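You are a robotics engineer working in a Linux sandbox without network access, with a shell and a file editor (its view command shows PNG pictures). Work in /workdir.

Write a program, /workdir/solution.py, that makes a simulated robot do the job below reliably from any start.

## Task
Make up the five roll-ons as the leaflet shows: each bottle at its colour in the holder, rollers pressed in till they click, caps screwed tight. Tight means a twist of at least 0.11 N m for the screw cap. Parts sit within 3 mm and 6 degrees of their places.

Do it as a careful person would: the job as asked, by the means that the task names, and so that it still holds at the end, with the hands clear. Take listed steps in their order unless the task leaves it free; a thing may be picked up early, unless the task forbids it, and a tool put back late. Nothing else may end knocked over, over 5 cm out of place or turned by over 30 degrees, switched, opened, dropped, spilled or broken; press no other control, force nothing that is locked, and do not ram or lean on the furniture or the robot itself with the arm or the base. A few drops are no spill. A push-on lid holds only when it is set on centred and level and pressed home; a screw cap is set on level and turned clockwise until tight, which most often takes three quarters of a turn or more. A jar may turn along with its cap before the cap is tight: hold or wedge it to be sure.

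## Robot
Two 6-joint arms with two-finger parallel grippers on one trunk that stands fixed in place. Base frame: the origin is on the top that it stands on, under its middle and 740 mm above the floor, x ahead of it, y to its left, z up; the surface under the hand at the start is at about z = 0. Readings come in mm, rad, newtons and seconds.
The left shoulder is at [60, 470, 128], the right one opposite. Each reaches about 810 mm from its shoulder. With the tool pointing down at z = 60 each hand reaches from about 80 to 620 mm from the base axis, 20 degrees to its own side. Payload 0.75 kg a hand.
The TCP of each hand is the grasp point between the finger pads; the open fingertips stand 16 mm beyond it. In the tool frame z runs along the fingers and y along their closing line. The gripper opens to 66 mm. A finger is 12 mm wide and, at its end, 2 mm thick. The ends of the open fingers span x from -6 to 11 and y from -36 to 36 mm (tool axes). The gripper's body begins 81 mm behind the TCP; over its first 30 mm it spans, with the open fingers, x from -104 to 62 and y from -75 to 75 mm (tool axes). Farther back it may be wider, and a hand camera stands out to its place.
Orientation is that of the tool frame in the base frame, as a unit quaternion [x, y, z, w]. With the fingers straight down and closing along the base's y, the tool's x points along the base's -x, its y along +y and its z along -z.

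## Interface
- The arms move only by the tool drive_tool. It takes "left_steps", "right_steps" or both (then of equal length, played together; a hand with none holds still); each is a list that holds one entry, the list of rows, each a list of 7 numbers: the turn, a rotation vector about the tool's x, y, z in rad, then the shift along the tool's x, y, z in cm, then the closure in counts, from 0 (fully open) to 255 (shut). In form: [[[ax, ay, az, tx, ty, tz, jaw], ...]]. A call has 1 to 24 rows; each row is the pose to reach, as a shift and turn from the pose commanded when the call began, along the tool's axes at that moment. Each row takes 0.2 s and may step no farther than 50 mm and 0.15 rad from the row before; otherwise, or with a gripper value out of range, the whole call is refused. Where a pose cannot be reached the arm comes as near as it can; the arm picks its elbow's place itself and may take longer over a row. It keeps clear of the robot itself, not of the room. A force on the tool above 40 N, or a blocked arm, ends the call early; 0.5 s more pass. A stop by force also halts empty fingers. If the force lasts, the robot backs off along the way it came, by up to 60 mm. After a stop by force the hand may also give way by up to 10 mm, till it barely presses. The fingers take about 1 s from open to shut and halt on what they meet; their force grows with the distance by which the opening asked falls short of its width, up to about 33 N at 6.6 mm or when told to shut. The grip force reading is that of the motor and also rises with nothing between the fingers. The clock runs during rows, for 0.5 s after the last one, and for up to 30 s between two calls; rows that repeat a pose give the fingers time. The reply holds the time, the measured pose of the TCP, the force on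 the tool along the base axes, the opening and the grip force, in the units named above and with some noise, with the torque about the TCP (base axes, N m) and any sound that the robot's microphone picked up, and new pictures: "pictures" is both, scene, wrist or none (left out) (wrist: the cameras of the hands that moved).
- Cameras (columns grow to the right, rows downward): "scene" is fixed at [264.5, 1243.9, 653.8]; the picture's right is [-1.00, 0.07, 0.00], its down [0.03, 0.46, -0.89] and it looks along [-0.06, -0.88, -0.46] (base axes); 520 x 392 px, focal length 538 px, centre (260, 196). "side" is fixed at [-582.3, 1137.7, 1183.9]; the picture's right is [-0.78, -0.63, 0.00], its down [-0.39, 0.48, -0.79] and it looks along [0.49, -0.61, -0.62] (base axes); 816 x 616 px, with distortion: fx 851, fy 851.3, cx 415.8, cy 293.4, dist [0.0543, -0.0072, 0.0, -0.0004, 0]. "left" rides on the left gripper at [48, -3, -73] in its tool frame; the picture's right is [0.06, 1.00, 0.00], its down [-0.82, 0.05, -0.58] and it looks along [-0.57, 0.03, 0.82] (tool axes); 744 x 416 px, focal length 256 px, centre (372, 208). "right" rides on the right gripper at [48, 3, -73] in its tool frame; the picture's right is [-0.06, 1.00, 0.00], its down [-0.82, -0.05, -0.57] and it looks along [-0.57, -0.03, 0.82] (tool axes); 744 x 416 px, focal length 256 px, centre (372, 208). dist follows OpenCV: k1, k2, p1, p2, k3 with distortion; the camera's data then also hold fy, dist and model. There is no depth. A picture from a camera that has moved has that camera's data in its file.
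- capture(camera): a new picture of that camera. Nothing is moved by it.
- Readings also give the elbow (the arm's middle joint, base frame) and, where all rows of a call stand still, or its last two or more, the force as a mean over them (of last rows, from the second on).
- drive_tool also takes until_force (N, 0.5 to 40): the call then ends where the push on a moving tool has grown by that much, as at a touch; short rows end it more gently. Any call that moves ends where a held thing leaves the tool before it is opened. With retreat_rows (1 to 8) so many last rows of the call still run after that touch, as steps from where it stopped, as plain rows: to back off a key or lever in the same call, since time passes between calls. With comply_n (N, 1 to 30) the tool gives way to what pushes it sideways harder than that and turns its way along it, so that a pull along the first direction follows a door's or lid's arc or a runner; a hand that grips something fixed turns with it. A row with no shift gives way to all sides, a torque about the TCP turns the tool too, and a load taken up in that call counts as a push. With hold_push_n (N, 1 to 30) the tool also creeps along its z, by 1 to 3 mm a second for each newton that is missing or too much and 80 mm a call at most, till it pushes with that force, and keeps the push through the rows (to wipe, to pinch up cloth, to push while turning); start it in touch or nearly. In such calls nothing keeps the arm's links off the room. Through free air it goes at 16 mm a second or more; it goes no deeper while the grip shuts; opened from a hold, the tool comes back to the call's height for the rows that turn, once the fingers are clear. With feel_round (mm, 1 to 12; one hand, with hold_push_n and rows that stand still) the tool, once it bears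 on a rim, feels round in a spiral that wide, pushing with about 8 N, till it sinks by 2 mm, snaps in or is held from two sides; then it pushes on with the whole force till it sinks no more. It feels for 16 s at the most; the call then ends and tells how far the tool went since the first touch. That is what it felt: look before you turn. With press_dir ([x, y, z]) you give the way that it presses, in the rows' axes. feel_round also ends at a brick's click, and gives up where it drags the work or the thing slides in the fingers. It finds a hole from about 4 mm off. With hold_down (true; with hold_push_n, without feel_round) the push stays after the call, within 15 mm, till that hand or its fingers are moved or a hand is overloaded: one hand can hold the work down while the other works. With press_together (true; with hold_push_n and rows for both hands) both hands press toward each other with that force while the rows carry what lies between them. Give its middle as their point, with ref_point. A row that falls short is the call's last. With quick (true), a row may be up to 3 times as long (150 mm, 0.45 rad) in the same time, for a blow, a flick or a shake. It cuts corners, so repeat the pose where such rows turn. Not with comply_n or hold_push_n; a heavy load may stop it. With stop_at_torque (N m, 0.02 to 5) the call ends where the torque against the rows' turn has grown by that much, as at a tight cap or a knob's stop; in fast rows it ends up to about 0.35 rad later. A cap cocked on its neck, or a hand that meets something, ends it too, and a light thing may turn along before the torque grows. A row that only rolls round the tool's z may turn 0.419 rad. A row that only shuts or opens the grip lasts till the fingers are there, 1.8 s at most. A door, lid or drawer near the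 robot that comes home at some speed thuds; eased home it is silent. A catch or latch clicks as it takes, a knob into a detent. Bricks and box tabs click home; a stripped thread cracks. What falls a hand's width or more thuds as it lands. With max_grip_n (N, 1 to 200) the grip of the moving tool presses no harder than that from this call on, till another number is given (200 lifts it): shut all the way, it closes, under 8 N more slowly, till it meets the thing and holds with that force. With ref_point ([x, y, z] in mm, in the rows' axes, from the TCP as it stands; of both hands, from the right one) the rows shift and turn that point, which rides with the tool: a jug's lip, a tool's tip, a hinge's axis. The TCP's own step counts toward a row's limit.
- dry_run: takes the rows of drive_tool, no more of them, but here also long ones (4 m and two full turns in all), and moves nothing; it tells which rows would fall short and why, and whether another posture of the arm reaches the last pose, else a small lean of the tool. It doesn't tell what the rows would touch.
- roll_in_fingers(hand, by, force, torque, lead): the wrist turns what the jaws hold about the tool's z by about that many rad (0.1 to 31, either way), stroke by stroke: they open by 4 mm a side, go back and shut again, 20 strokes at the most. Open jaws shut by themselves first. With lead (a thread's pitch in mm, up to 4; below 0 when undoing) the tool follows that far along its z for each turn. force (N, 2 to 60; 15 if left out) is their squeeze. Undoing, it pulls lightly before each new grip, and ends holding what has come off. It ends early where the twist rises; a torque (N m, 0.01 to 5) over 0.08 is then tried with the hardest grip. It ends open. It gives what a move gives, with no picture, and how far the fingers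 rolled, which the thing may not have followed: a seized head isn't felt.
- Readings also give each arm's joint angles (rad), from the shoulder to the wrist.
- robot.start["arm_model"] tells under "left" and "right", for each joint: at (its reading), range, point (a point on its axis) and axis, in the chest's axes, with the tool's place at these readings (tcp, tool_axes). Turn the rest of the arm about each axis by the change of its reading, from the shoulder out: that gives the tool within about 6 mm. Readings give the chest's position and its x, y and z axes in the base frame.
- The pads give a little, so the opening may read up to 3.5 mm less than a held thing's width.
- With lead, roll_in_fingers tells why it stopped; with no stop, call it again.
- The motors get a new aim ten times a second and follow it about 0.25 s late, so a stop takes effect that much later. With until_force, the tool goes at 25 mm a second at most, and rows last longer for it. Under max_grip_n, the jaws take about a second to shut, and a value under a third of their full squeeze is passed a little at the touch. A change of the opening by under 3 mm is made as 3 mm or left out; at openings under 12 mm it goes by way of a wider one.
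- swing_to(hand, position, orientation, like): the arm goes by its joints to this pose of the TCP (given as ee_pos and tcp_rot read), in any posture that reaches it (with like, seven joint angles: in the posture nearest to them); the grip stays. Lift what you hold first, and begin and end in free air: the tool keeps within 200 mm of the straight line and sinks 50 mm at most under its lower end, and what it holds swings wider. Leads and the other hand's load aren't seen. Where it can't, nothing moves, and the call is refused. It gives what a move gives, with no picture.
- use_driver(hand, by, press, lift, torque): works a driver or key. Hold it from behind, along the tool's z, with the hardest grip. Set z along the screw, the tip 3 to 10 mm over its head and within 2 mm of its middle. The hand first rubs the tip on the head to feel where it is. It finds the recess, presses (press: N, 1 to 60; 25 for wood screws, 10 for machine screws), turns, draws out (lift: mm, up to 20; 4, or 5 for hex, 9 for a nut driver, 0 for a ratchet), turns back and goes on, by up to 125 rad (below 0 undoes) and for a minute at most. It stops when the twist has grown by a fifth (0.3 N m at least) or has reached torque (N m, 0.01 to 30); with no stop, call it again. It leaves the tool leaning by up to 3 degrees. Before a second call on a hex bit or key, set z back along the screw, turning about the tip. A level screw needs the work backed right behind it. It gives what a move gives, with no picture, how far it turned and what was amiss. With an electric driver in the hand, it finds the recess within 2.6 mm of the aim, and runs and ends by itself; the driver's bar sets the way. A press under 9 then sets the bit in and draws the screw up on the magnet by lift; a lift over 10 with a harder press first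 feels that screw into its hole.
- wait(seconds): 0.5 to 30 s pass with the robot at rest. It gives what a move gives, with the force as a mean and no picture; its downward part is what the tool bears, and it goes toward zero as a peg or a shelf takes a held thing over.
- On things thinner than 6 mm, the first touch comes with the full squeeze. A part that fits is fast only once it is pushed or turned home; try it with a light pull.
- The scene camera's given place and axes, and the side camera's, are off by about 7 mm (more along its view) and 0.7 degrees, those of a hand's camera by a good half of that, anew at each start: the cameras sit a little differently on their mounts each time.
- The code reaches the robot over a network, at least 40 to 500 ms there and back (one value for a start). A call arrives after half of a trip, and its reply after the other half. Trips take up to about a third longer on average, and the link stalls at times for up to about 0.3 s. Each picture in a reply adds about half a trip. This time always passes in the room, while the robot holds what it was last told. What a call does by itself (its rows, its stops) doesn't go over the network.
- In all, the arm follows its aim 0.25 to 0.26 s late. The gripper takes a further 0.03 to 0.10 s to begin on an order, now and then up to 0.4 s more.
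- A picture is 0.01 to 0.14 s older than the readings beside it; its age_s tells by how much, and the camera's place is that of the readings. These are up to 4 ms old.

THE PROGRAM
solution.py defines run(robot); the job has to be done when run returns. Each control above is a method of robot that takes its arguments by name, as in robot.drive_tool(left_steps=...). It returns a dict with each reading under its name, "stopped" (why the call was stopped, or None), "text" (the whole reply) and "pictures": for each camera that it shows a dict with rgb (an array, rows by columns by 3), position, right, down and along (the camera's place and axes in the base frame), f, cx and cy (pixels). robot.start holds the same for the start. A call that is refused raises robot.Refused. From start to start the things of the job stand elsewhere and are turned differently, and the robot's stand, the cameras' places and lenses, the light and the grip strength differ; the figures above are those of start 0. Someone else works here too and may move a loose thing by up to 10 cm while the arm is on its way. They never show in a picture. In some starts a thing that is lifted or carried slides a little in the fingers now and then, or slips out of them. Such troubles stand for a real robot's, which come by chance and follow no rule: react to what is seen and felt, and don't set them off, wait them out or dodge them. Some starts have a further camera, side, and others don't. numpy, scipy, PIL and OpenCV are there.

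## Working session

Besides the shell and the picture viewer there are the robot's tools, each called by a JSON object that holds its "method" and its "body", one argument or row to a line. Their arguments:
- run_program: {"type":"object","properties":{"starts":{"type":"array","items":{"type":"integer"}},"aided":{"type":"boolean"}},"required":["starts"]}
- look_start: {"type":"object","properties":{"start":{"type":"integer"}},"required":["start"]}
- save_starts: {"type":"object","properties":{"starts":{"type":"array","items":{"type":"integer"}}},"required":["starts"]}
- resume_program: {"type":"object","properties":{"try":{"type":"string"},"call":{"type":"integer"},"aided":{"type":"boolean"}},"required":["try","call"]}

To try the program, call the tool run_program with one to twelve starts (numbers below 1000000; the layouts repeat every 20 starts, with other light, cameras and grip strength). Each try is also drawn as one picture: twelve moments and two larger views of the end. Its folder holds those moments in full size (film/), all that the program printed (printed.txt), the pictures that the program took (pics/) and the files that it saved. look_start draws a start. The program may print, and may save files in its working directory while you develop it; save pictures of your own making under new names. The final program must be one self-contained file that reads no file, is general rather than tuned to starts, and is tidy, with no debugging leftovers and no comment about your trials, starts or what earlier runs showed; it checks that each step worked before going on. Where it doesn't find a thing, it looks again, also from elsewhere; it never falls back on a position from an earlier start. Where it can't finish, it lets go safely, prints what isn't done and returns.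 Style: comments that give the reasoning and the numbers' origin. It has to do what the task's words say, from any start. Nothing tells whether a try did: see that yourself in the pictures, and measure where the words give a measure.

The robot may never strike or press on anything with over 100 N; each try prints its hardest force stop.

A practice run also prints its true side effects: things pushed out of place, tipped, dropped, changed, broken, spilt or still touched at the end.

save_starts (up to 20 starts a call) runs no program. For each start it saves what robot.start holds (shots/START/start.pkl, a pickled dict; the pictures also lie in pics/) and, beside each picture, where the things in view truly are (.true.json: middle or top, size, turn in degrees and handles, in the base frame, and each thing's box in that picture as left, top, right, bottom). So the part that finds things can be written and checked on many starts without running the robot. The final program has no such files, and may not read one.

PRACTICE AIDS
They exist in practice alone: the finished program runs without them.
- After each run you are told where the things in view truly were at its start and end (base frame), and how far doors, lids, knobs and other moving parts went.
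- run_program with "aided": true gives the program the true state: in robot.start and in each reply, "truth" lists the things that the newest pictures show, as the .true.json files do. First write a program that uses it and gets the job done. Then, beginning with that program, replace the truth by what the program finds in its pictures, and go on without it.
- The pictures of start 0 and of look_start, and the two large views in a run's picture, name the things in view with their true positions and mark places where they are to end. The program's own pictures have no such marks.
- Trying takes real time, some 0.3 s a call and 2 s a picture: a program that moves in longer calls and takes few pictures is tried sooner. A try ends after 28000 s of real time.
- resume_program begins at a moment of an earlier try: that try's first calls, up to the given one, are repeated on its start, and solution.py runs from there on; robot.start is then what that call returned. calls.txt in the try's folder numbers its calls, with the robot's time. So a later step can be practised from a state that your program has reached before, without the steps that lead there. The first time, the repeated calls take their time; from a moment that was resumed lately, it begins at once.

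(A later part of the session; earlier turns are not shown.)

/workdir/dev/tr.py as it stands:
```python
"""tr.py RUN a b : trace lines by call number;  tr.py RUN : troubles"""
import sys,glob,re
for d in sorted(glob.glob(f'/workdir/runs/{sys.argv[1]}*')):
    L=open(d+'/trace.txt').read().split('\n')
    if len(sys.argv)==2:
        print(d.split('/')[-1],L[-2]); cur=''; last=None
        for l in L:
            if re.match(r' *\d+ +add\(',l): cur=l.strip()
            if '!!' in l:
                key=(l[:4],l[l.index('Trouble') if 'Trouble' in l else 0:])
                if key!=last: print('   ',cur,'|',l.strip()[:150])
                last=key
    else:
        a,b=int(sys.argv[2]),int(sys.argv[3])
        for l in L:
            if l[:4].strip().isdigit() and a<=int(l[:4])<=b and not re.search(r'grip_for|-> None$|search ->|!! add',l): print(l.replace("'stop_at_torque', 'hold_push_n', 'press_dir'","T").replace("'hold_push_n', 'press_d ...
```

```bash
cd /workdir/dev && python tr.py 027_start53 258 266 200; python tr.py 027_start55 600 608 200;  python tr.py 027_start52 250 330 170 | grep -v "spot\|offer(" | head -60
```

```text
 260    close_on(L,bottle,<305.3 429.7 4.0 y65 s0.77 n154>) -> gap 31.1 held <0.8 0.0 47.9 y-180>
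 260  offer(L,4,-0.95)
 263   see_held(L) -> <359.6 113.4 123.0 y-54 t1> held<0.3 -0.2 49.4 y180 s0.77 n117>
 263   see_base(bottle,4,<359.7 112.3 8.0 y35>) -> <359.8 112.2 7.3 y35>
 265   see_held(L) -> <359.9 111.5 52.5 y-55> held<0.3 -0.4 49.4 y180 s0.77 n116>
 265   !! offer Trouble('the purple place is not where it was')
 265 clear_hands()
 602    close_on(R,cap,<289.3 -109.0 3.6 y-0 s0.85 n165>) -> gap 27.9 held <-0.9 0.0 28.4 y-180>
 602  offer(R,1,4.03)
 605   see_held(R) -> <244.1 47.4 149.6 y-130> held<-1.4 -0.2 29.5 y180 s0.92 n126>
 605   see_base(cap,1,<243.5 46.1 8.0 y141>) -> <243.5 48.6 8.2 y140 s0.92 n71>
 607   see_held(R) -> <244.5 50.8 109.3 y-129> held<-1.3 -0.2 29.5 y-180 s0.93 n127>
 607   !! offer Trouble('the yellow place is not where it was')
 607 clear_hands()
 250    close_on(L,bottle,<383.6 321.3 4.2 y35 s0.73 n147>) -> gap 30.8 held <-0.8 0.0 45.0 y-180>
 253   see_held(L) -> <356.0 62.8 127.7 y107> held<-0.8 -0.1 46.2 y180 s0.65 n102>
 253   see_base(bottle,3,<357.1 62.5 8.0 y18>) -> <357.1 62.2 8.1 y18>
 255   see_held(L) -> <356.7 61.3 56.1 y107> held<-0.8 0.0 46.2 y180 s0.71 n111>
 255   see_base(bottle,3,<357.1 62.2 8.1 y18>) -> <357.4 62.0 8.6 y18>
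 261   see_held(L) -> <357.6 62.5 36.1 y108> held<-0.7 0.1 46.1 y180 s0.72 n113>
 261   see_base(bottle,3,<357.4 62.0 8.6 y18>) -> <358.5 60.8 8.6 y18>
 267   see_held(L) -> <358.4 61.4 36.4 y107> held<-0.7 0.2 46.1 y-180 s0.69 n108>
 267   see_base(bottle,3,<358.5 60.8 8.6 y18>) -> <357.2 62.0 8.6 y18>
 272   see_held(L) -> <357.5 61.8 37.5 y107> held<-0.7 0.1 46.1 y180 s0.69 n109>
 272   see_base(bottle,3,<357.2 62.0 8.6 y18>) -> <357.4 61.9 8.4 y18>
 272  offer -> [<357.4 61.9 8.4 y18> 1.88]
 276   press(L,12) -> <360.7 56.4 75.9 y-71> F[-10.7   8.8   6.6] gap30.8  
 276  lower(L,<357.4 61.9 8.4 y18>,1.88) -> False foot [ 0.9 -5.3 21.4] <360.7 56.4 75.9 y-71> F[-10.7   8.8   6.6] gap30.8  
 279   see_held(L) -> <363.8 66.8 114.9 y109 t2> held<-0.6 0.1 44.2 y-180 s0.32 n51>
 279   see_base(bottle,3,<357.1 62.5 8.0 y18>) -> <358.0 61.5 7.6 y18>
 281   see_held(L) -> <362.8 61.7 58.3 y108> held<-0.4 -0.2 44.0 y-180 s0.41 n66>
 281   see_base(bottle,3,<358.0 61.5 7.6 y18>) -> <357.7 62.2 8.3 y18>
 288   see_held(L) -> <356.5 62.9 33.2 y108 t1> held<0.2 -0.0 46.5 y180 s0.29 n46>
 288   see_base(bottle,3,<357.7 62.2 8.3 y18>) -> <357.3 61.7 8.5 y18>
 295   see_held(L) -> <357.2 60.9 40.6 y107> held<-0.0 -0.1 44.0 y-180 s0.29 n46>
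 295   see_base(bottle,3,<357.3 61.7 8.5 y18>) -> <358.1 61.3 9.6 y18>
 298   see_held(L) -> <357.8 61.8 38.0 y107> held<-0.1 -0.0 43.9 y-180 s0.33 n53>
 298   see_base(bottle,3,<358.1 61.3 9.6 y18>) -> <357.0 62.0 8.1 y18>
 298  offer -> [<357.0 62.0 8.1 y18> 1.88]
 299      ~ ['until_force'] <357.9 60.6 75.7 y-73> F[-3.4  5.9 -0.6] gap30.8 stopped in row 4 (left hand): the force on the tool changed by as much as was asked; the comm
 303   press(L,12) -> <358.5 59.0 74.2 y-70> F[ 3.9  1.2 11.1] gap30.8  
 303  lower(L,<357.0 62.0 8.1 y18>,1.88) -> False foot [ 1.4 -3.8 22.2] <358.5 59.0 74.2 y-70> F[ 3.9  1.2 11.1] gap30.8  
 306   see_held(L) -> <339.3 55.9 117.1 y106 t2> held<-0.4 -0.0 45.2 y-180 s0.27 n43>
 306   see_base(bottle,3,<357.1 62.5 8.0 y18>) -> <357.9 61.3 7.1 y18>
 308   see_held(L) -> <360.0 58.4 55.1 y107> held<-0.4 -0.1 45.0 y180 s0.29 n46>
 308   see_base(bottle,3,<357.9 61.3 7.1 y18>) -> <357.4 61.9 8.7 y18>
 315   see_held(L) -> <358.3 60.4 38.3 y108> held<-0.3 -0.1 44.9 y180 s0.26 n41>
 315   see_base(bottle,3,<357.4 61.9 8.7 y18>) -> <357.7 61.9 8.4 y18>
 320   see_held(L) -> <357.0 62.0 35.2 y108> held<-0.4 0.0 45.2 y-180 s0.30 n48>
 320   see_base(bottle,3,<357.7 61.9 8.4 y18>) -> <357.6 61.9 8.7 y18>
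 320  offer -> [<357.6 61.9 8.7 y18> 1.88]
 322      ~ ['until_force'] <358.4 60.2 73.5 y-72> F[-1.4  1.5  2.6] gap30.8 stopped in row 6 (left hand): the force on the tool changed by as much as was asked; the comm
 325   press(L,12) -> <358.2 55.4 74.6 y-71> F[ 6.6 -6.1  7.1] gap30.8  
 325  lower(L,<357.6 61.9 8.7 y18>,1.88) -> False foot [-1.  -7.6 20.7] <358.2 55.4 74.6 y-71> F[ 6.6 -6.1  7.1] gap30.8  
 326 clear_hands()
```

```bash
cd /workdir/dev && python tr.py 027_start54 262 282 200 | grep -v "see_held"; python tr.py 027_start54 516 760 150 | grep -v "see_held\|spot(roller) -> \[\]" | head -70
```

```text
 263    close_on(R,roller,<304.6 -312.9 11.0 y-0 s0.89 n79>) -> gap 17.1 held <-0.3 0.0 27.7 y180>
 263  set_down(R,<240.0 -30.0 0.0 y90>)
 268      ~ ['until_force'] <240.0 -31.2 28.0 y-90> F[-1.7 -3.7 -0.5] gap17.5 stopped in row 7 (right hand): the force on the tool changed by as much as was asked; the comma  q5 -0.37
 269   let_go(R) -> <240.2 -31.2 28.1 y-90> F[-0.9 -3.3 -1. ] gap32.5  
 270  set_down -> <239.8 -31.3 -0.0 y90>
 270  take(L,roller,0,<239.8 -31.3 -0.0 y90>,-0.09)
 275   spot(roller) -> []
 275   !! take Trouble('the roller is no longer there')
 275 clear_hands()
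 280  find_holder_again(L) -> <258.9 91.1 0.0 y32>
 280 add(roller,0)
 280  search(roller,0)
 282   spot(roller) -> []
 516  inspect(L,roller,3,-0.00,-1.01) -> <304.8 128.7 7.7 y32 s0.85 n104> yaw 0.4 true yaw 1 tilt 0
 516 add(roller,4)
 516  search(roller,4)
 556   spot(roller) -> [<310.7 -129.4 10.8 y-0 s0.51 n25>]
 563   spot(roller) -> [<304.0 -217.3 10.9 y0 s0.46 n23>]
 569   spot(roller) -> [<295.6 -314.3 11.0 y-0 s0.52 n25>]
 572   spot(roller) -> [<534.4 190.3 0.2 y-0 s0.73 n30>]
 575   spot(roller) -> [<318.3 -171.9 10.9 y-0 s0.48 n23>]
 581   spot(roller) -> [<483.5 -160.8 0.7 y-0 s0.50 n20>]
 584  bare_place(R,roller) -> <240.0 -30.0 0.0 y90>
 584  take(R,roller,4,<295.6 -314.3 11.0 y-0 s0.52 n25>,-0.00)
 588   !! take Trouble('the roller is no longer there')
 588 clear_hands()
 592  find_holder_again(L) -> <258.9 91.1 0.0 y32>
 592 add(roller,4)
 592  search(roller,4)
 649   spot(roller) -> [<294.6 -313.0 10.9 y0 s0.50 n24>]
 661   !! search Trouble('no roller was found')
 661 clear_hands()
 665  find_holder_again(L) -> <258.9 91.1 0.0 y32>
 665 add(roller,4)
 665  search(roller,4)
 709   spot(roller) -> [<310.3 -129.7 10.8 y0 s0.48 n24>]
 716   spot(roller) -> [<307.3 -176.0 10.9 y-0 s0.54 n26> <303.8 -218.8 11.0 y0 s0.48 n24>]
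 722   spot(roller) -> [<295.0 -314.1 10.9 y0 s0.52 n25>]
 725   spot(roller) -> [<528.1 165.1 -0.2 y-0 s0.65 n26>]
 734   spot(roller) -> [<485.7 -160.2 0.6 y0 s0.60 n24>]
 737  bare_place(R,roller) -> <240.0 -30.0 0.0 y90>
 737  take(R,roller,4,<307.3 -176.0 10.9 y-0 s0.54 n26>,-0.00)
 741   !! take Trouble('the roller is no longer there')
 741 clear_hands()
 746  find_holder_again(L) -> <258.9 91.1 0.0 y32>
 746 add(roller,4)
 746  search(roller,4)
```

```bash
cd /workdir/dev; wc -l p1_arm.py p2_see.py p3_hand.py p4_job.py main.py; cat p1_arm.py
```

```text
   251 p1_arm.py
   414 p2_see.py
   107 p3_hand.py
   476 p4_job.py
  1251 main.py
  2499 total
"""Makes up five roll-ons: bottles into the holder, rollers pressed in, caps screwed tight.

The joints are soft and read some degrees off, so nothing is placed by dead reckoning. Each arm is first
calibrated against the holder. After that a part is brought to its place by a hand camera that sees the
part and the place in one picture, and the last millimetres are made by touch.

Lengths are in mm, angles in rad, forces in N.
"""
import copy
import itertools

import cv2
import numpy as np
from scipy.spatial.transform import Rotation


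class Trouble(Exception):
    """A step did not work. The hands are cleared and the step is begun again."""


# ---------------------------------------------------------------- geometry

UP = np.array([0.0, 0.0, 1.0])
SIDEWAYS = np.array([0.0, 1.0, 0.0])


def rot(vector):
    return cv2.Rodrigues(np.asarray(vector, float))[0]


def rotvec(R):
    return Rotation.from_matrix(R).as_rotvec()


def unit(v):
    return v / np.linalg.norm(v, axis=-1, keepdims=True)


def wrap(angle, period=2 * np.pi):
    return (angle + period / 2) % period - period / 2


def apart(a, b):
    """Distance between two points, seen from above."""
    return np.hypot(a[0] - b[0], a[1] - b[1])


def upright(heading, lean=0.0):
    """Tool axes with the fingers down. The hand camera looks towards the heading; the lean is about the
    closing line and, below zero, brings the camera's side down."""
    return rot(UP * heading) @ rot(SIDEWAYS * (np.pi + lean))


def heading_of(R):
    return np.arctan2(-R[0, 1], R[1, 1])


class Pose:
    """A frame: origin p and axes R. Calling it maps points out of the frame."""

    neighbours = ()  # of a loose part: the others of its kind that were seen with it

    def __init__(self, p=(0, 0, 0), R=np.eye(3)):
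        self.p, self.R = np.array(p, float), R

    def __call__(self, points):
        return np.asarray(points) @ self.R.T + self.p

    def __mul__(self, other):
        return Pose(self(other.p), self.R @ other.R)

    def inverse(self):
        return Pose(-self.p @ self.R, self.R.T)

    def raised(self, by):
        return Pose(self.p + UP * by, self.R)

    def nudged(self, step):
        return Pose(self.p + step[:3], rot(step[3:]) @ self.R)

    def minus(self, other):
        return np.r_[self.p - other.p, rotvec(self.R @ other.R.T)]

    @property
    def yaw(self):
        return np.arctan2(self.R[1, 0], self.R[0, 0])

    @property
    def tilt(self):
        return np.arccos(np.clip(self.R[2, 2], -1, 1))


def standing(p, yaw=0.0):
    return Pose(p, rot(UP * yaw))


# ---------------------------------------------------------------- arms

JOINTS = [0, 1, 3, 4, 5, 6]  # the third of the seven listed joints is fixed
WAIST_STOP = 1.315  # past 1.335 the controller holds the arm back from the trunk
SLACK = np.array([5, 8, 6, 2, 2, 3]) * 1e-3  # how far friction lets each joint trail its command
STIFFNESS = 1.2  # N for each mm that the command lies beyond a contact
FULL_GAP = 66.0


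class Arm:
    """Kinematics and straight moves. Angles q are the motors'; the links stand at q + error."""

    def __init__(self, robot, side):
        self.robot, self.side, self.sign = robot, side, 1 if side == 'left' else -1
        model = robot.start['arm_model'][side]
        at, points = np.array(model['at']), np.array(model['point'])
        self.shoulder = np.round(points[1] + robot.start['chest position'])
        self.upper = np.round((points[3] - points[1]) @ rot(-UP * self.sign * at[0]) @ rot(SIDEWAYS * at[1]))
        self.forearm, self.wrist = np.round(np.linalg.norm([points[3] - points[5], model['tcp'] - points[5]], axis=1))
        self.limits = np.array(model['range'])[JOINTS] + np.outer([0.1, 0.05, 0.1, 0.1, 0.04, 0.05], [1, -1])
        self.limits[0, 1] = WAIST_STOP
        self.error, self.aim, self.jaw, self.sounds = np.zeros(6), None, 0, []
        self.read(robot.start)

    def fk(self, q):
        turn = -self.sign * UP
        upper = rot(turn * q[0]) @ rot(SIDEWAYS * q[1])
        fore = upper @ rot(SIDEWAYS * q[2])
        R = fore @ rot(turn * q[3]) @ rot(SIDEWAYS * q[4]) @ rot(turn * q[5])
        return Pose(self.shoulder + upper @ self.upper + fore[:, 2] * self.forearm + R[:, 2] * self.wrist, R)

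    def ik(self, tool):
        """Elbow-up angles, or None. The wrist's axes meet in a point, which fixes the first three."""
        w = tool.p - tool.R[:, 2] * self.wrist - self.shoulder
        a, b, crank = np.linalg.norm(self.upper), self.forearm, np.arctan2(self.upper[0], self.upper[2])
        cosine = (w @ w - a * a - b * b) / (2 * a * b)
        if abs(cosine) >= 1:
            return None
        bend, waist = np.arccos(cosine), np.arctan2(w[1], w[0])
        shoulder = np.arctan2(np.hypot(w[0], w[1]), w[2]) - np.arctan2(b * np.sin(bend), a + b * cosine) - crank
        M = (rot(UP * waist) @ rot(SIDEWAYS * (shoulder + bend + crank))).T @ tool.R
        return np.array([-self.sign * waist, shoulder, bend + crank, -self.sign * np.arctan2(M[1, 2], M[0, 2]),
                         np.arccos(np.clip(M[2, 2], -1, 1)), -self.sign * np.arctan2(M[2, 1], -M[2, 0])])

    def solve(self, tool):
        """Motor angles within their limits for a true pose, or None."""
        q = self.ik(tool)
        if q is None:
            return None
        q = wrap(q - self.error)
        return q if np.all((q > self.limits[:, 0]) & (q < self.limits[:, 1])) else None

    def reaches(self, tool, spare=6.0):
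        """Reach ends at full stretch and at the waist's stop; keep some spare towards both."""
        out = np.r_[unit(tool.p[:2] - self.shoulder[:2]), 0]
        further = Pose(tool.p + spare * (out - self.sign * np.cross(UP, out)), tool.R)
        return self.solve(tool) is not None and self.solve(further) is not None

    def eased(self, tool):
        """The same point, with the tool tipped by as little as it takes to reach it."""
        out = np.r_[unit(tool.p[:2] - self.shoulder[:2]), 0]
        axes = np.cross(out, UP), -self.sign * out, unit(np.cross(out, UP) - self.sign * out)
        for tip, axis, turn in itertools.product(np.arange(0, 0.61, 0.03), axes, (0, 0.2, -0.2)):
            tipped = Pose(tool.p, rot(axis * tip) @ rot(UP * turn) @ tool.R)
            if self.reaches(tipped, 2.0):
                return tipped
        raise Trouble('a place is out of reach')

    def read(self, reply):
        """Takes in a reply. The angles come from the pose, which is given more finely than they are."""
        told = Pose(reply[self.side + '_ee_pos'], Rotation.from_quat(reply[self.side + '_tcp_rot']).as_matrix())
        self.q = self.ik(told)
        self.aim = self.q if self.aim is None else self.q + np.clip(self.aim - self.q, -SLACK, SLACK)
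        self.gap, self.force = reply[self.side + '_finger_gap'], np.array(reply[self.side + '_wrist_force'])
        self.stopped = reply.get('stopped')
        self.sounds.append(str(reply.get('heard', '')))

    @property
    def tool(self):
        return self.fk(self.q + self.error)

    @property
    def down(self):
        """The way down in the tool's axes."""
        return [float(-part) for part in self.tool.R[2]]

    def play(self, aims, **options):
        """One call that takes the command through these motor angles."""
        start = self.fk(self.aim).inverse()
        steps = [start * self.fk(aim) for aim in aims]
        rows = [[*map(float, rotvec(step.R)), *map(float, step.p / 10), self.jaw] for step in steps]
        try:
            reply = self.robot.drive_tool(**{self.side + '_steps': [rows]}, **options)
        except self.robot.Refused as reason:
            raise Trouble('a move was refused: %s' % reason)
        self.aim = aims[-1]
        self.read(reply)

    def line(self, goal, step):
        """Motor angles along a straight line. The tool turns about the vertical, the way that the wrist's
        range allows, so that what it carries stays upright."""
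        a, b = self.tool, self.fk(goal + self.error)
        about = self.sign * (goal[5] - self.q[5] - goal[0] + self.q[0])
        spin = about + wrap(heading_of(b.R) - heading_of(a.R) - about)
        rest = rotvec(rot(-UP * spin) @ b.R @ a.R.T)
        count = int(max(np.linalg.norm(b.p - a.p) / step, (abs(spin) + np.linalg.norm(rest)) / 0.12)) + 1
        path = []
        for t in np.arange(1, count + 1) / count:
            rough = self.q + t * (goal - self.q)
            exact = self.ik(Pose(a.p + t * (b.p - a.p), rot(UP * spin * t) @ rot(rest * t) @ a.R))
            path.append(rough if exact is None else np.clip(rough + wrap(exact - self.error - rough), *self.limits.T))
        return path

    def follow(self, path, **options):
        """Runs through the path with each joint's command ahead by its slack, so that the joint arrives."""
        before, lead, aims = self.q, self.aim - self.q, [self.aim]
        for q in path:
            lead = np.where(np.abs(q - before) > 0.0008 / len(path), np.sign(q - before) * SLACK, lead)
            step = self.fk(q + lead).minus(self.fk(aims[-1]))
            parts = int(max(np.linalg.norm(step[:3]) / 45, np.linalg.norm(step[3:]) / 0.14)) + 1  # a row's limits
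            aims += list(np.linspace(aims[-1], q + lead, parts + 1)[1:])
            before = q
        for first in range(1, len(aims), 22):
            self.play(aims[first:first + 22], **options)
            if self.stopped:
                return

    def move(self, tool, step=30.0, within=None, **options):
        """Straight to a true pose, step mm a row. Stick-slip leaves about 0.7 mm, anew with each try,
        so with 'within' the move is repeated till it is that near."""
        goal = self.solve(tool)
        if goal is None:
            raise Trouble('a place is out of reach')
        for _ in range(6 if within else 1):
            self.follow(self.line(goal, step), **options)
            if self.stopped and not options:
                raise Trouble('a move was stopped: %s' % self.stopped)
            if self.stopped or not within or np.linalg.norm((self.tool.p - tool.p) * [1, 1, 0.5]) < within:
                return

    def set_jaw(self, gap):
        """The opening for the moves that follow."""
        self.jaw = int(round(255 * (1 - gap / FULL_GAP)))

    def grip(self, gap):
        self.set_jaw(gap)
        self.play([self.aim] * 2)

    def relax(self):
        """Takes a downward push off. Left on, it would drive the hand down as the fingers open."""
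        height = self.tool.p[2]
        for _ in range(5):
            if self.force[2] < 3.5 or self.tool.p[2] > height + 0.7:
                return
            self.play([self.ik(self.fk(self.aim).raised(min(self.force[2] / STIFFNESS, 10.0)))])
```

```bash
cd /workdir/dev; cat p2_see.py
```

```text
from p1_arm import *  # DEV
# ---------------------------------------------------------------- the things

# All sizes were measured in hand-camera pictures. The holder's frame lies on the table under its middle,
# with x along the pockets in the order of their colour patches.
COLOURS = 'red', 'yellow', 'green', 'blue', 'purple'
HOLDER_LENGTH, HOLDER_WIDTH, HOLDER_TOP = 296.0, 76.0, 32.0
PITCH, POCKET, POCKET_Y, POCKET_FLOOR, PATCH_Y = 58.0, 34.7, 5.85, 8.0, -24.6
TRAY, RACK = 4.0, 11.0  # the heights at which parts stand on them
THREAD_LEAD, THREAD_TURN = 2.45, 6 * np.pi  # a cap sinks 7.4 mm in three turns


def ring(radius, z, count=40):
    a = np.arange(count) * 2 * np.pi / count
    return np.c_[radius * np.cos(a), radius * np.sin(a), np.full(count, z)]


def lathe(*profile):
    return np.vstack([ring(radius, z) for radius, z in profile])


def square(half, corner, z):
    corners = ring(corner, z, 20) @ rot(UP * np.pi / 20).T
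    return corners + np.sign(corners) * [half - corner, half - corner, 0]


class Kind:
    """A kind of part, in a frame at the middle of its foot.

    solids: convex hulls that make up its outline, from the foot up; eye: the hull of a mark on its top;
    hold: height of the grip, which the fingertips pass by 6 mm; shoulder: height at which it narrows;
    mouth and seat: height of its foot over the bottle's when it enters and when it is home.
    """

    def __init__(self, name, width, solids, eye, hold, shoulder, mouth, seat):
        self.name, self.width, self.solids, self.eye = name, width, solids, eye
        self.hold, self.shoulder, self.mouth, self.seat = hold, shoulder, mouth, seat
        self.height = max(solid[:, 2].max() for solid in solids)
        self.opening = width + 14  # room for a 3 mm miss, yet clear of the neighbours

    def grasp(self, foot, heading, lean):
        R = upright(heading, lean)
        return Pose(foot + UP * self.hold - R[:, 2] * 10, R)

    def edges(self, view, pose):
        return [(*silhouette(view, pose, solids), any_edge, 0.0) for solids in (self.solids, [self.eye])]


BALL = np.vstack([ring(6.5 * np.cos(a), 20.5 + 6.5 * np.sin(a)) for a in np.linspace(0.28, 1.5, 6)])
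BOTTLE = Kind('bottle', 32.0, [np.vstack([square(16, 5, 1), square(16, 5, 54), ring(10.5, 58)]), lathe((10.5, 58), (10.5, 72))],
              eye=ring(8.0, 72.0), hold=36.0, shoulder=54.0, mouth=HOLDER_TOP - POCKET_FLOOR, seat=0.0)
ROLLER = Kind('roller', 19.0, [lathe((6.8, 3), (6.8, 8.5)), lathe((9.5, 8.5), (9.5, 19.4), (7.2, 22.3)), BALL],
              eye=BALL, hold=18.5, shoulder=19.4, mouth=72.0, seat=63.0)  # so held, the fingertips stay over the neck
CAP = Kind('cap', 28.8, [lathe((14.4, 0), (14.4, 32.7), (13.3, 34.6))],
           eye=ring(13.3, 34.6), hold=18.0, shoulder=32.7, mouth=90.0, seat=60.0)
KINDS = BOTTLE, ROLLER, CAP  # the leaflet's order


def stack(count):
    """The solids of a roll-on that has its first 'count' parts, in the bottle's frame."""
    return [solid + UP * kind.seat for kind in KINDS[:count] for solid in kind.solids]


# ---------------------------------------------------------------- fitting outlines to pictures

def hsv(rgb):
    return np.moveaxis(cv2.cvtColor(np.float32(rgb) / 255, cv2.COLOR_RGB2HSV), -1, 0)


def colour_of(rgb):
    """Index into COLOURS for each pixel, or -1. The bands are wide enough for the cameras' colour casts."""
    h, s, v = hsv(rgb)
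    bands = [(s > 0.55) & ((h < 16) | (h > 345)), (s > 0.62) & (h > 28) & (h < 60), (s > 0.35) & (h > 80) & (h < 150),
             (s > 0.35) & (h > 190) & (h < 240), (s > 0.25) & (h > 255) & (h < 325)]
    return np.select([band & (v > 0.08) for band in bands], range(5), -1)


class View:
    """A picture, its camera's pose, and a mask of the pixels that nothing known stands in front of."""

    def __init__(self, picture, camera):
        self.image = cv2.GaussianBlur(np.float32(picture['rgb']), (0, 0), 0.7)
        self.f, self.centre, self.camera = picture['f'], np.array([picture['cx'], picture['cy']]) - 0.5, camera
        self.free = np.zeros(self.image.shape[:2], np.uint8)
        self.free[3:-3, 3:-3] = 1

    def placed(self, camera):
        """The same picture with another camera pose and a mask of its own."""
        view = copy.copy(self)
        view.camera, view.free = camera, self.free.copy()
        return view

    def project(self, points):
        c = (points - self.camera.p) @ self.camera.R
        return c[..., :2] / np.maximum(c[..., 2:], 5.0) * self.f + self.centre

    def on_plane(self, uv, z):
        uv = np.atleast_2d(uv)
        rays = np.c_[(uv - self.centre) / self.f, np.ones(len(uv))] @ self.camera.R.T
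        return self.camera.p + rays * (z - self.camera.p[2]) / np.minimum(rays[:, 2:], -0.05)

    def sample(self, uv, image=None):
        uv = np.float32(uv)
        return cv2.remap(self.image if image is None else image, uv[..., 0], uv[..., 1], cv2.INTER_LINEAR)

    def sees(self, uv):
        return self.sample(uv if uv.ndim == 3 else uv[None], self.free).reshape(uv.shape[:-1]) > 0

    def colours(self, points):
        """The colours at those of the points that are in sight, as a picture of one row."""
        uv = self.project(points)
        return self.sample(uv[None])[:, self.sees(uv)]

    def hide(self, points):
        hull = np.int32(cv2.convexHull(np.float32(self.project(points))))
        cv2.fillPoly(self.free, [hull], 0)
        cv2.polylines(self.free, [hull], True, 0, 5)


# An outline is a list of (model points, their normals in the picture, gate, bias in pixels).
# The gate says from the colours just inside and outside whether an edge can be the one meant.

def any_edge(inside, outside):
    return np.ones(inside.shape[:-1], bool)


def normals(view, pose, points, along):
    t = unit(view.project(pose(points + 0.01 * along)) - view.project(pose(points)) + 1e-9)
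    return np.c_[-t[:, 1], t[:, 0]]


def rectangle(view, pose, middle, size, counts):
    points, along = [], []
    for nx, ny in ((1, 0), (-1, 0), (0, 1), (0, -1)):
        length, count = (size[1], counts[0]) if nx else (size[0], counts[1])
        for t in np.linspace(-1, 1, count) * (length / 2 - 2):
            points.append(np.add(middle, [nx * size[0] / 2 - ny * t, ny * size[1] / 2 + nx * t, 0]))
            along.append([-ny, nx, 0])
    return np.array(points), normals(view, pose, np.array(points), np.array(along))


def silhouette(view, pose, solids):
    """Points about 3 pixels apart round the joint outline of some convex solids."""
    flats = [np.float32(view.project(pose(solid))) for solid in solids]
    hulls = [cv2.convexHull(flat, returnPoints=False)[:, 0] for flat in flats]
    points, outward = [], []
    for k, solid in enumerate(solids):
        loop = np.r_[hulls[k], hulls[k][0]]
        sides = np.diff(flats[k][loop], axis=0)
        way = np.r_[0, np.cumsum(np.linalg.norm(sides, axis=1))]
        at = np.linspace(0, way[-1], int(np.clip(way[-1] / 3, 24, 150)), endpoint=False)
        i = np.searchsorted(way, at, 'right') - 1
        share = ((at - way[i]) / (way[i + 1] - way[i]))[:, None]
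        found = solid[loop[i]] * (1 - share) + solid[loop[i + 1]] * share
        keep = np.ones(len(found), bool)
        for other in set(range(len(solids))) - {k}:
            keep &= [cv2.pointPolygonTest(flats[other][hulls[other]], (float(u), float(v)), True) < -1
                     for u, v in view.project(pose(found))]
        points.append(found[keep])
        outward.append(unit(sides[i][keep])[:, ::-1] * [1, -1])
    return np.vstack(points), np.vstack(outward)


def find_edges(view, uv, normal, width, gate):
    """The best edge within 'width' pixels along each normal: its offset, whether there is one, its strength."""
    steps = np.arange(-width - 3, width + 3.01, 0.5)
    line = uv[:, None] + steps[None, :, None] * normal[:, None]
    beside = normal[:, None, ::-1] * [1, -1]
    profile = (view.sample(line) + view.sample(line + beside) + view.sample(line - beside)) / 3
    strength = np.linalg.norm(profile[:, 7:-5] - profile[:, 5:-7], axis=2)
    ok = np.zeros_like(strength, bool)
    ok[:, 1:-1] = (strength[:, 1:-1] >= strength[:, :-2]) & (strength[:, 1:-1] > strength[:, 2:])
    ok &= gate(profile[:, :-12], profile[:, 12:]) & view.sees(line[:, 6:-6]) & (strength > 3)
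    steps = steps[6:-6]
    best = np.argmax(ok * np.sqrt(strength) / (1 + (steps / (1.5 * width)) ** 2), axis=1)
    row, i = np.arange(len(uv)), np.clip(best, 1, len(steps) - 2)
    a, b, c = strength[row, i - 1], strength[row, i], strength[row, i + 1]
    return steps[i] + 0.25 * (a - c) / np.minimum(a - 2 * b + c, -1e-6), ok[row, best], b


def fit(view, outline, prior, sigma, widths, start=None):
    """The pose at which an outline lies best on the picture's edges, held to the prior by sigma (three
    shifts, three turns). The search narrows through 'widths'. The pose carries how many points found an edge
    within a pixel (count), their share of those in sight (support), and the fit's information matrix."""
    pose, pull = (start or prior).nudged(np.zeros(6)), np.diag(1 / np.square(sigma))
    for width in widths:
        pieces = []
        for points, normal, gate, bias in outline(view, pose):
            if len(points):
                uv = view.project(pose(points))
                shift, found, strength = find_edges(view, uv + bias * normal, normal, width, gate)
                pieces.append((points, normal, np.sum(uv * normal, axis=1) + shift, found, strength, view.sees(uv)))
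        points, normal, target, found, strength, seen = map(np.concatenate, zip(*pieces))

        def miss(trial):
            return np.sum(view.project(trial(points)) * normal, axis=1) - target

        for _ in range(3):
            r = miss(pose)
            J = np.array([(miss(pose.nudged(step * 1e-4)) - r) / 1e-4 for step in np.eye(6)]).T
            weight = found * strength / (strength + 6) / (1 + (r / (0.3 * width)) ** 2) ** 1.5
            info = J.T @ (J * weight[:, None])
            pose = pose.nudged(-np.linalg.solve(info + pull, J.T @ (weight * r) + pull @ pose.minus(prior)))
    pose.count = int(np.sum(found & seen & (np.abs(miss(pose)) < 1.0)))
    pose.support, pose.info = pose.count / max(seen.sum(), 0.5 * len(seen)), info
    return pose


def best_of(poses):
    return max(poses, key=lambda pose: pose.support)


# ---------------------------------------------------------------- outlines

# Three straight edges of a finger's tip as its own camera sees them (tool frame, the +y finger, shut).
FINGER_EDGES = np.array([[[8.66, 3.11, 13.6], [14.67, 15.75, -16.0]], [[5.5, 0.0, 16.3], [0.0, 0.08, 15.6]],
                         [[-2.78, 0.37, 12.6], [-18.57, 4.68, -31.6]]])
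# Two hulls that cover a finger in that camera's picture.
FINGER_HULLS = (np.array([[8.2, 0, 16.5], [8.2, 2.2, 16.5], [-1.6, 0, 16], [17.5, 21.5, -29], [-25, 6.5, -50],
                          [-25, 40, -50], [17.5, 8, -29]]),
                np.array([[17.5, 8, -29], [22, 30, -36], [20, 80, -30], [-25, 6.5, -50], [-25, 80, -50],
                          [25, 10, -60], [25, 80, -60], [0, 8, -75]]))


def finger_outline(gap):
    def black_on_light(inside, outside):
        return (inside.mean(-1) < np.minimum(0.5 * outside.mean(-1), 65)) & (outside.mean(-1) > 45)

    def outline(view, pose):
        pieces = []
        for sign, ((a, b), count, way) in itertools.product((1, -1), zip(FINGER_EDGES, (16, 6, 16), (-1, 1, 1))):
            points = (np.linspace(a, b, count) + SIDEWAYS * gap / 2) * [1, sign, 1]
            pieces.append((points, normals(view, pose, points, (b - a) * [1, sign, 1] * sign * way), black_on_light, 0.0))
        return pieces
    return outline


def patch_outline(view, pose):
    def gate(k):
        return lambda inside, outside: (colour_of(inside) == k) & (colour_of(outside) < 0) & (outside.max(-1) > 40)
    return [(*rectangle(view, pose, [(k - 2) * PITCH, PATCH_Y, HOLDER_TOP + 0.45], (32, 15), (6, 12)), gate(k), 0.0)
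            for k in range(5)]


def holder_outline(view, pose):
    """The patches, the top's rim and the pockets, whose chamfered edges show half a pixel inside."""
    def plain(inside, outside):
        return (colour_of(inside) < 0) & (colour_of(outside) < 0) & (np.minimum(inside.max(-1), outside.max(-1)) > 38)
    rim = (*rectangle(view, pose, UP * HOLDER_TOP, (HOLDER_LENGTH, HOLDER_WIDTH), (16, 50)), plain, 0.0)
    pockets = [(*rectangle(view, pose, [(k - 2) * PITCH, POCKET_Y, HOLDER_TOP], (POCKET, POCKET), (8, 8)), plain, -0.55)
               for k in range(5)]
    return patch_outline(view, pose) + [rim] + pockets


def stack_outline(count):
    """What stands out of the holder of a roll-on that has its first 'count' parts."""
    def outline(view, pose):
        top = KINDS[count - 1]
        points, normal = silhouette(view, pose, stack(count))
        shown = points[:, 2] > BOTTLE.mouth + 4
        pieces = [(points[shown], normal[shown]), silhouette(view, pose, [top.eye + UP * top.seat])]
        if top is not BOTTLE:
            pieces.append(silhouette(view, pose, [solid + UP * top.seat for solid in top.solids[top is ROLLER:]]))
        return [(*piece, any_edge, 0.0) for piece in pieces]
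    return outline


# ---------------------------------------------------------------- finding things

def blobs(mask, least):
    mask = cv2.morphologyEx(np.uint8(mask), cv2.MORPH_OPEN, np.ones((3, 3)))
    contours = cv2.findContours(mask, cv2.RETR_EXTERNAL, cv2.CHAIN_APPROX_NONE)[0]
    return [np.float32(contour[:, 0]) for contour in contours if cv2.contourArea(contour) >= least]


def spot_holder(view):
    """A rough pose from the longest row of 32 x 15 mm patches in the right order, or None."""
    colours, marks, row = colour_of(view.image), [], []
    for k in range(5):
        for contour in blobs(colours == k, 40):
            flat = np.float32(view.on_plane(contour, HOLDER_TOP)[:, :2])
            middle, (a, b), angle = cv2.minAreaRect(flat)
            if 24 < max(a, b) < 42 and 10 < min(a, b) < 21 and cv2.contourArea(flat) > 0.75 * a * b:
                marks.append((k, np.array(middle), np.radians(angle + 90 * (a < b))))
    for (k, middle, angle), (k2, middle2, _) in itertools.combinations(marks, 2):
        step = (middle2 - middle) / max(k2 - k, 1e-3)
        if 48 < np.linalg.norm(step) < 70 and abs(np.sin(angle - np.arctan2(step[1], step[0]))) < 0.3:
            row = max(row, [mark for mark in marks if apart(middle + (mark[0] - k) * step, mark[1]) < 9], key=len)
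    if len(row) < 2:
        return None
    step, middle = np.polyfit([mark[0] - 2 for mark in row], [mark[1] for mark in row], 1)
    R = rot(UP * np.arctan2(step[1], step[0]))
    middle = view.camera.p + (np.r_[middle, HOLDER_TOP] - view.camera.p) * PITCH / np.linalg.norm(step)
    return Pose(middle - R @ [0, PATCH_Y, HOLDER_TOP], R)


def fit_holder(view, guess, tilt=0.003, height=1.0):
    """The holder's pose near a guess. The patches can't be mistaken, so they go first if enough is seen of them."""
    level, sigma = standing([*guess.p[:2], 0], guess.yaw), [20, 20, height, tilt, tilt, 0.1]
    pose = fit(view, patch_outline, level, sigma, (10, 6, 3), guess)
    if pose.count < 30:
        pose = fit(view, holder_outline, level, [3, 3, height, tilt, tilt, 0.01], (5, 3), guess)
    return fit(view, holder_outline, level, sigma, (2.5, 2, 2), pose)


def fit_standing(view, kind, guess, spread, widths):
    """An upright part near a guess. A fit may stick on what a part mirrors, so the best of five is taken."""
    prior, sigma = standing(guess.p, guess.yaw), [spread, spread, 1.5, 0.003, 0.003, 0.1 if kind is BOTTLE else 1e-3]
    if kind is ROLLER and guess.p[2] > RACK / 2:  # its stem is hidden in the rack or the neck
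        kind = copy.copy(ROLLER)
        kind.solids = ROLLER.solids[1:]
    return best_of(fit(view, kind.edges, prior, sigma, widths, Pose(prior.p + shift, prior.R))
                   for shift in (0, *ring(1.5, 0, 4)))


def rough_bottles(view, colour):
    """Upright bottles fitted to the blobs of a colour that have about a bottle's size."""
    def gate(inside, outside):
        return (colour_of(inside) == colour) & (colour_of(outside) != colour)

    def outline(view, pose):
        return [(*silhouette(view, pose, BOTTLE.solids), gate, 0.0)]

    for contour in blobs((colour_of(view.image) == colour) & (view.free > 0), 150):
        moments = cv2.moments(cv2.convexHull(contour))
        p = view.on_plane(np.array([moments['m10'], moments['m01']]) / moments['m00'], 46)[0]
        if 500 < moments['m00'] * ((p - view.camera.p) @ view.camera.R[:, 2] / view.f) ** 2 < 5000:
            yield best_of(fit(view, outline, standing([*p[:2], TRAY], yaw), [8, 8, 1, 0.003, 0.003, 0.3],
                              (12, 8, 5, 3, 2)) for yaw in np.arange(4) * np.pi / 8)


def rough_rounds(view, kind, z):
    """Likely middles of caps' tops or rollers' balls at height z, in the picture laid flat at that height.
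    Round a cap's top all edges face its middle. A roller has such edges too, though faint on the pale table,
    and its mirror ball is full of edges that run every way."""
    scale = max(0.5, (view.camera.p[2] - z) / 300)
    grid = np.arange(-260, 261) * scale
    middle = view.on_plane(view.centre - [0, 90], z)[0]
    xs, ys = np.meshgrid(middle[0] + grid, middle[1] + grid)
    uv = view.project(np.dstack([xs, ys, np.full(xs.shape, z)]))
    flat, free = view.sample(uv), cv2.erode(view.sample(uv, view.free), np.ones((3, 3)))
    gx, gy = cv2.Sobel(flat, -1, 1, 0) / 8, cv2.Sobel(flat, -1, 0, 1) / 8
    xx, yy, xy = (np.sum(product, axis=2) for product in (gx * gx, gy * gy, gx * gy))
    weight = free / (xx + yy + 9.0)  # any edge clear of the grain counts as one
    level, slanted, either = (xx - yy) * weight, 2 * xy * weight, (xx + yy) * weight
    reach = int((kind.width / 2 + 2) / scale)
    kx, ky = np.meshgrid(*[np.arange(-reach, reach + 1) * scale] * 2)
    r, angle = np.hypot(kx, ky), 2 * np.arctan2(ky, kx)

    def mean(image, region, factor=1.0):
        return cv2.filter2D(image, -1, region * factor / region.sum())

    band = np.abs(r - 14) < 1.5 * max(scale, 0.8) if kind is CAP else np.abs(r - 7.5) < 3
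    score = mean(level, band, np.cos(angle)) + mean(slanted, band, np.sin(angle))
    if kind is ROLLER:
        score = (score + mean(either, r < 6.5) - np.hypot(mean(level, r < 6.5), mean(slanted, r < 6.5))) / 2
    peaks = np.argwhere((score == cv2.dilate(score, np.ones((2 * reach + 1,) * 2))) & (score > 0.38))
    return [np.array([xs[i, j], ys[i, j], z]) for i, j in sorted(peaks, key=lambda ij: -score[tuple(ij)])[:14]]


def on_blue_tray(view, p):
    """Whether the blue within 45 mm of p lies round it, and not only to one side."""
    around = np.vstack([ring(radius, TRAY, 60) for radius in range(15, 46, 5)]) + [p[0], p[1], 0]
    uv = view.project(around)
    blue = np.float32(around[view.sees(uv) & (colour_of(view.sample(uv[None]))[0] == COLOURS.index('blue')), :2])
    return len(blue) > 10 and cv2.pointPolygonTest(cv2.convexHull(blue), (float(p[0]), float(p[1])), True) > -3


def looks_like(view, kind, pose):
    """Whether the colours within a fitted outline are the part's: a cap's top is gold; a roller is grey all
    over, and its ball is as bright as its shoulder but mottled, unlike a hole or a glare."""
    if kind is BOTTLE:
        return True
    radii, z = ((3, 7, 11), kind.height) if kind is CAP else ((1.5, 3, 4.5), 24)
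    top, shoulder = view.colours(pose(np.vstack([ring(r, z, 16) for r in radii]))), view.colours(pose(ring(8.6, 20.5)))
    if top.size < 100 or not shoulder.size:
        return False
    hue, saturation, light = hsv(top)
    if kind is CAP:
        return np.mean((hue > 20) & (hue < 70) & (saturation > 0.3)) > 0.6
    return (max(np.median(saturation), np.median(hsv(shoulder)[1])) < 0.45 and light.std() > 0.14 * light.mean()
            and np.median(light) > 0.65 * np.median(hsv(shoulder)[2]))


def spot(view, kind):
    """The parts of a kind that stand in the picture, each with its neighbours and, if a bottle, its colour."""
    if kind is BOTTLE:
        mark, rough = 40.0, [(pose.p + UP * 40, pose.yaw, k) for k in range(5) for pose in rough_bottles(view, k)]
    else:
        mark = 34.0 if kind is CAP else 22.0
        rough = [(p, 0.0, None) for p in rough_rounds(view, kind, mark + TRAY)]
    parts = []
    for p, yaw, colour in rough:
        foot = TRAY / 2 if kind is BOTTLE else 0.0 if not on_blue_tray(view, p) else RACK if kind is ROLLER else TRAY
        part = fit_standing(view, kind, standing(view.on_plane(view.project(p), foot + mark)[0] - UP * mark, yaw), 2, (4, 3, 2))
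        part.colour = colour
        if part.support > 0.45 and looks_like(view, kind, part):
            parts.append(part)
    for part in parts:
        part.neighbours = [other for other in parts if apart(other.p, part.p) > kind.width / 2]
    return parts


def is_bare(view, p, radius):
    """Whether the picture shows plain, light table all round p: no edge, no tray, nothing lying there."""
    grid = np.arange(-radius, radius + 1, 3.0)
    xs, ys = np.meshgrid(p[0] + grid, p[1] + grid)
    uv = view.project(np.dstack([xs, ys, 0 * xs]))
    patch, seen = view.sample(uv), view.sees(uv)
    if seen.mean() < 0.9:
        return False
    _, saturation, value = hsv(patch)
    steps = np.hypot(*np.gradient(value))[seen] / np.median(value)
    return steps.max() < 0.08 and np.median(saturation) < 0.5 and np.median(value) > 0.2
```

```bash
cd /workdir/dev; cat p3_hand.py
```

```text
from p2_see import *  # DEV
# ---------------------------------------------------------------- hands

# The hand cameras' nominal poses in the tool frame; each start's own are found from the fingertips.
MOUNTS = {'left': Pose([47.6, -3.0, -72.9], rot([-0.4900, -0.4619, 1.4592])),
          'right': Pose([47.8, 3.0, -73.2], rot([-0.4690, -0.4978, 1.5740]))}
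TRAVEL_HEIGHT = 175.0  # a carried bottle's foot then passes 25 mm over a capped one


def hand_hull(gap):
    """Points on the parts of the hand that come down lowest: fingers, camera and the body's underside."""
    fingers = [[x, sign * (gap / 2 + y), z] for sign in (1, -1) for z, y, xs in
               ((16, 2, (-2, 8)), (-4, 11, (-8, 12)), (-24, 19, (-15, 17)), (-50, 26, (-25, 0, 20))) for x in xs]
    camera = [[x, y, z] for x, z in ((65, -61), (48, -73)) for y in (-22, 0, 22)]
    body = [[x, y, -81] for x in np.linspace(-104, 62, 9) for y in np.linspace(-75, 75, 8)]
    return np.array(fingers + camera + body)


class Hand(Arm):
    """An arm with its camera. 'kind' tells what it carries; 'gripped' and 'held' are that part's poses in
    the tool frame when it was taken and when it was last seen."""

    def __init__(self, robot, side):
        super().__init__(robot, side)
        self.mount, self.kind, self.gripped, self.held = MOUNTS[side], None, None, None

    def play(self, aims, **options):
        kind, gap = self.kind, self.gap
        super().play(aims, **options)
        if kind and self.gap < gap - 4:
            if self.gap < 6:  # with a wider gap the fingers may still have it by its neck
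                self.kind = None
            raise Trouble('the %s slipped in the fingers' % kind.name)

    def look(self):
        picture = self.robot.capture(camera=self.side)['pictures'][self.side]
        view = View(picture, self.tool * self.mount)
        for hull, sign in itertools.product(FINGER_HULLS, (1, -1)):
            view.hide(self.tool((hull + SIDEWAYS * self.gap / 2) * [1, sign, 1]))
        if self.kind:
            self.see_held(view)
        return view

    def find_mount(self, view):
        """Where the camera sits, from where it sees the open fingertips."""
        own = view.placed(MOUNTS[self.side])
        own.free[3:-3, 3:-3] = 1
        fingers = fit(own, finger_outline(self.gap), Pose(), [5, 5, 5, 0.006, 0.006, 0.006], (30, 20, 10, 5, 3, 2))
        return fingers.inverse() * own.camera, fingers.support

    def travel(self, tool):
        """To a pose, or as near to its axes as the arm gets: up, across and down."""
        if apart(tool.p, self.tool.p) > 15 or np.linalg.norm(tool.minus(self.tool)[3:]) > 0.5:
            self.rise()
            if tool.p[2] < TRAVEL_HEIGHT - 10:
                self.move(self.eased(Pose([*tool.p[:2], TRAVEL_HEIGHT], tool.R)))
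        self.move(self.eased(tool))

    def rise(self):
        if self.tool.p[2] < TRAVEL_HEIGHT - 10:
            self.move(self.eased(Pose([*self.tool.p[:2], TRAVEL_HEIGHT], self.tool.R)))

    def park(self):
        """Out of the other hand's way."""
        if self.tool.p[1] * self.sign < 290 or self.tool.p[2] < TRAVEL_HEIGHT - 10:
            self.travel(Pose([250, self.sign * 330, 200], upright(-self.sign * np.pi / 2)))

    def close_on(self, kind, part):
        """Shuts the fingers, which centre and square the part between them."""
        self.grip(0)
        if not kind.width - 3.5 < self.gap < kind.width + 1:  # the pads give by up to 3.5 mm
            self.grip(kind.opening)
            raise Trouble('the fingers did not shut on the %s' % kind.name)
        self.gripped = self.tool.inverse() * standing(part.p, heading_of(self.tool.R))
        self.gripped.p[1] = 0
        self.kind, self.held = kind, self.gripped

    def let_go(self):
        self.relax()
        kind, self.kind = self.kind, None
        self.grip(kind.opening)

    def leave(self):
        """Lets go and rises till the fingertips are 14 mm over the part."""
        rise = self.kind.height - self.kind.hold + 20
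        self.let_go()
        self.move(self.eased(self.tool.raised(rise)), 15)

    def see_held(self, view):
        """Fits the carried part anew, as it may have slid down, and hides it in the view."""
        own, down = view.placed(self.mount), -self.gripped.R[:, 2]
        slides = np.arange(0, self.kind.shoulder - self.kind.hold + 8, 2.5)  # any further and it would be gone
        fits = [fit(own, self.kind.edges, Pose(self.gripped.p + down * slide, self.gripped.R),
                    [0.8, 0.4, 1.2, 0.008, 0.012, 0.005], (5, 3, 2)) for slide in slides]
        known = self.gripped.p, self.held.p  # the picture must speak clearly for any other place
        self.held = max(fits, key=lambda pose: pose.support - sum(0.06 for p in known if np.linalg.norm(pose.p - p) > 3))
        for solid in self.kind.solids:
            view.hide((self.tool * self.held)(solid))

    @property
    def lean(self):
        """The lean with which the carried part was gripped."""
        return np.arcsin(self.gripped.R[0, 2])

    def pose_for(self, foot, yaw):
        """The tool pose at which the carried part stands upright at foot."""
        return standing(foot, yaw) * self.held.inverse()
```

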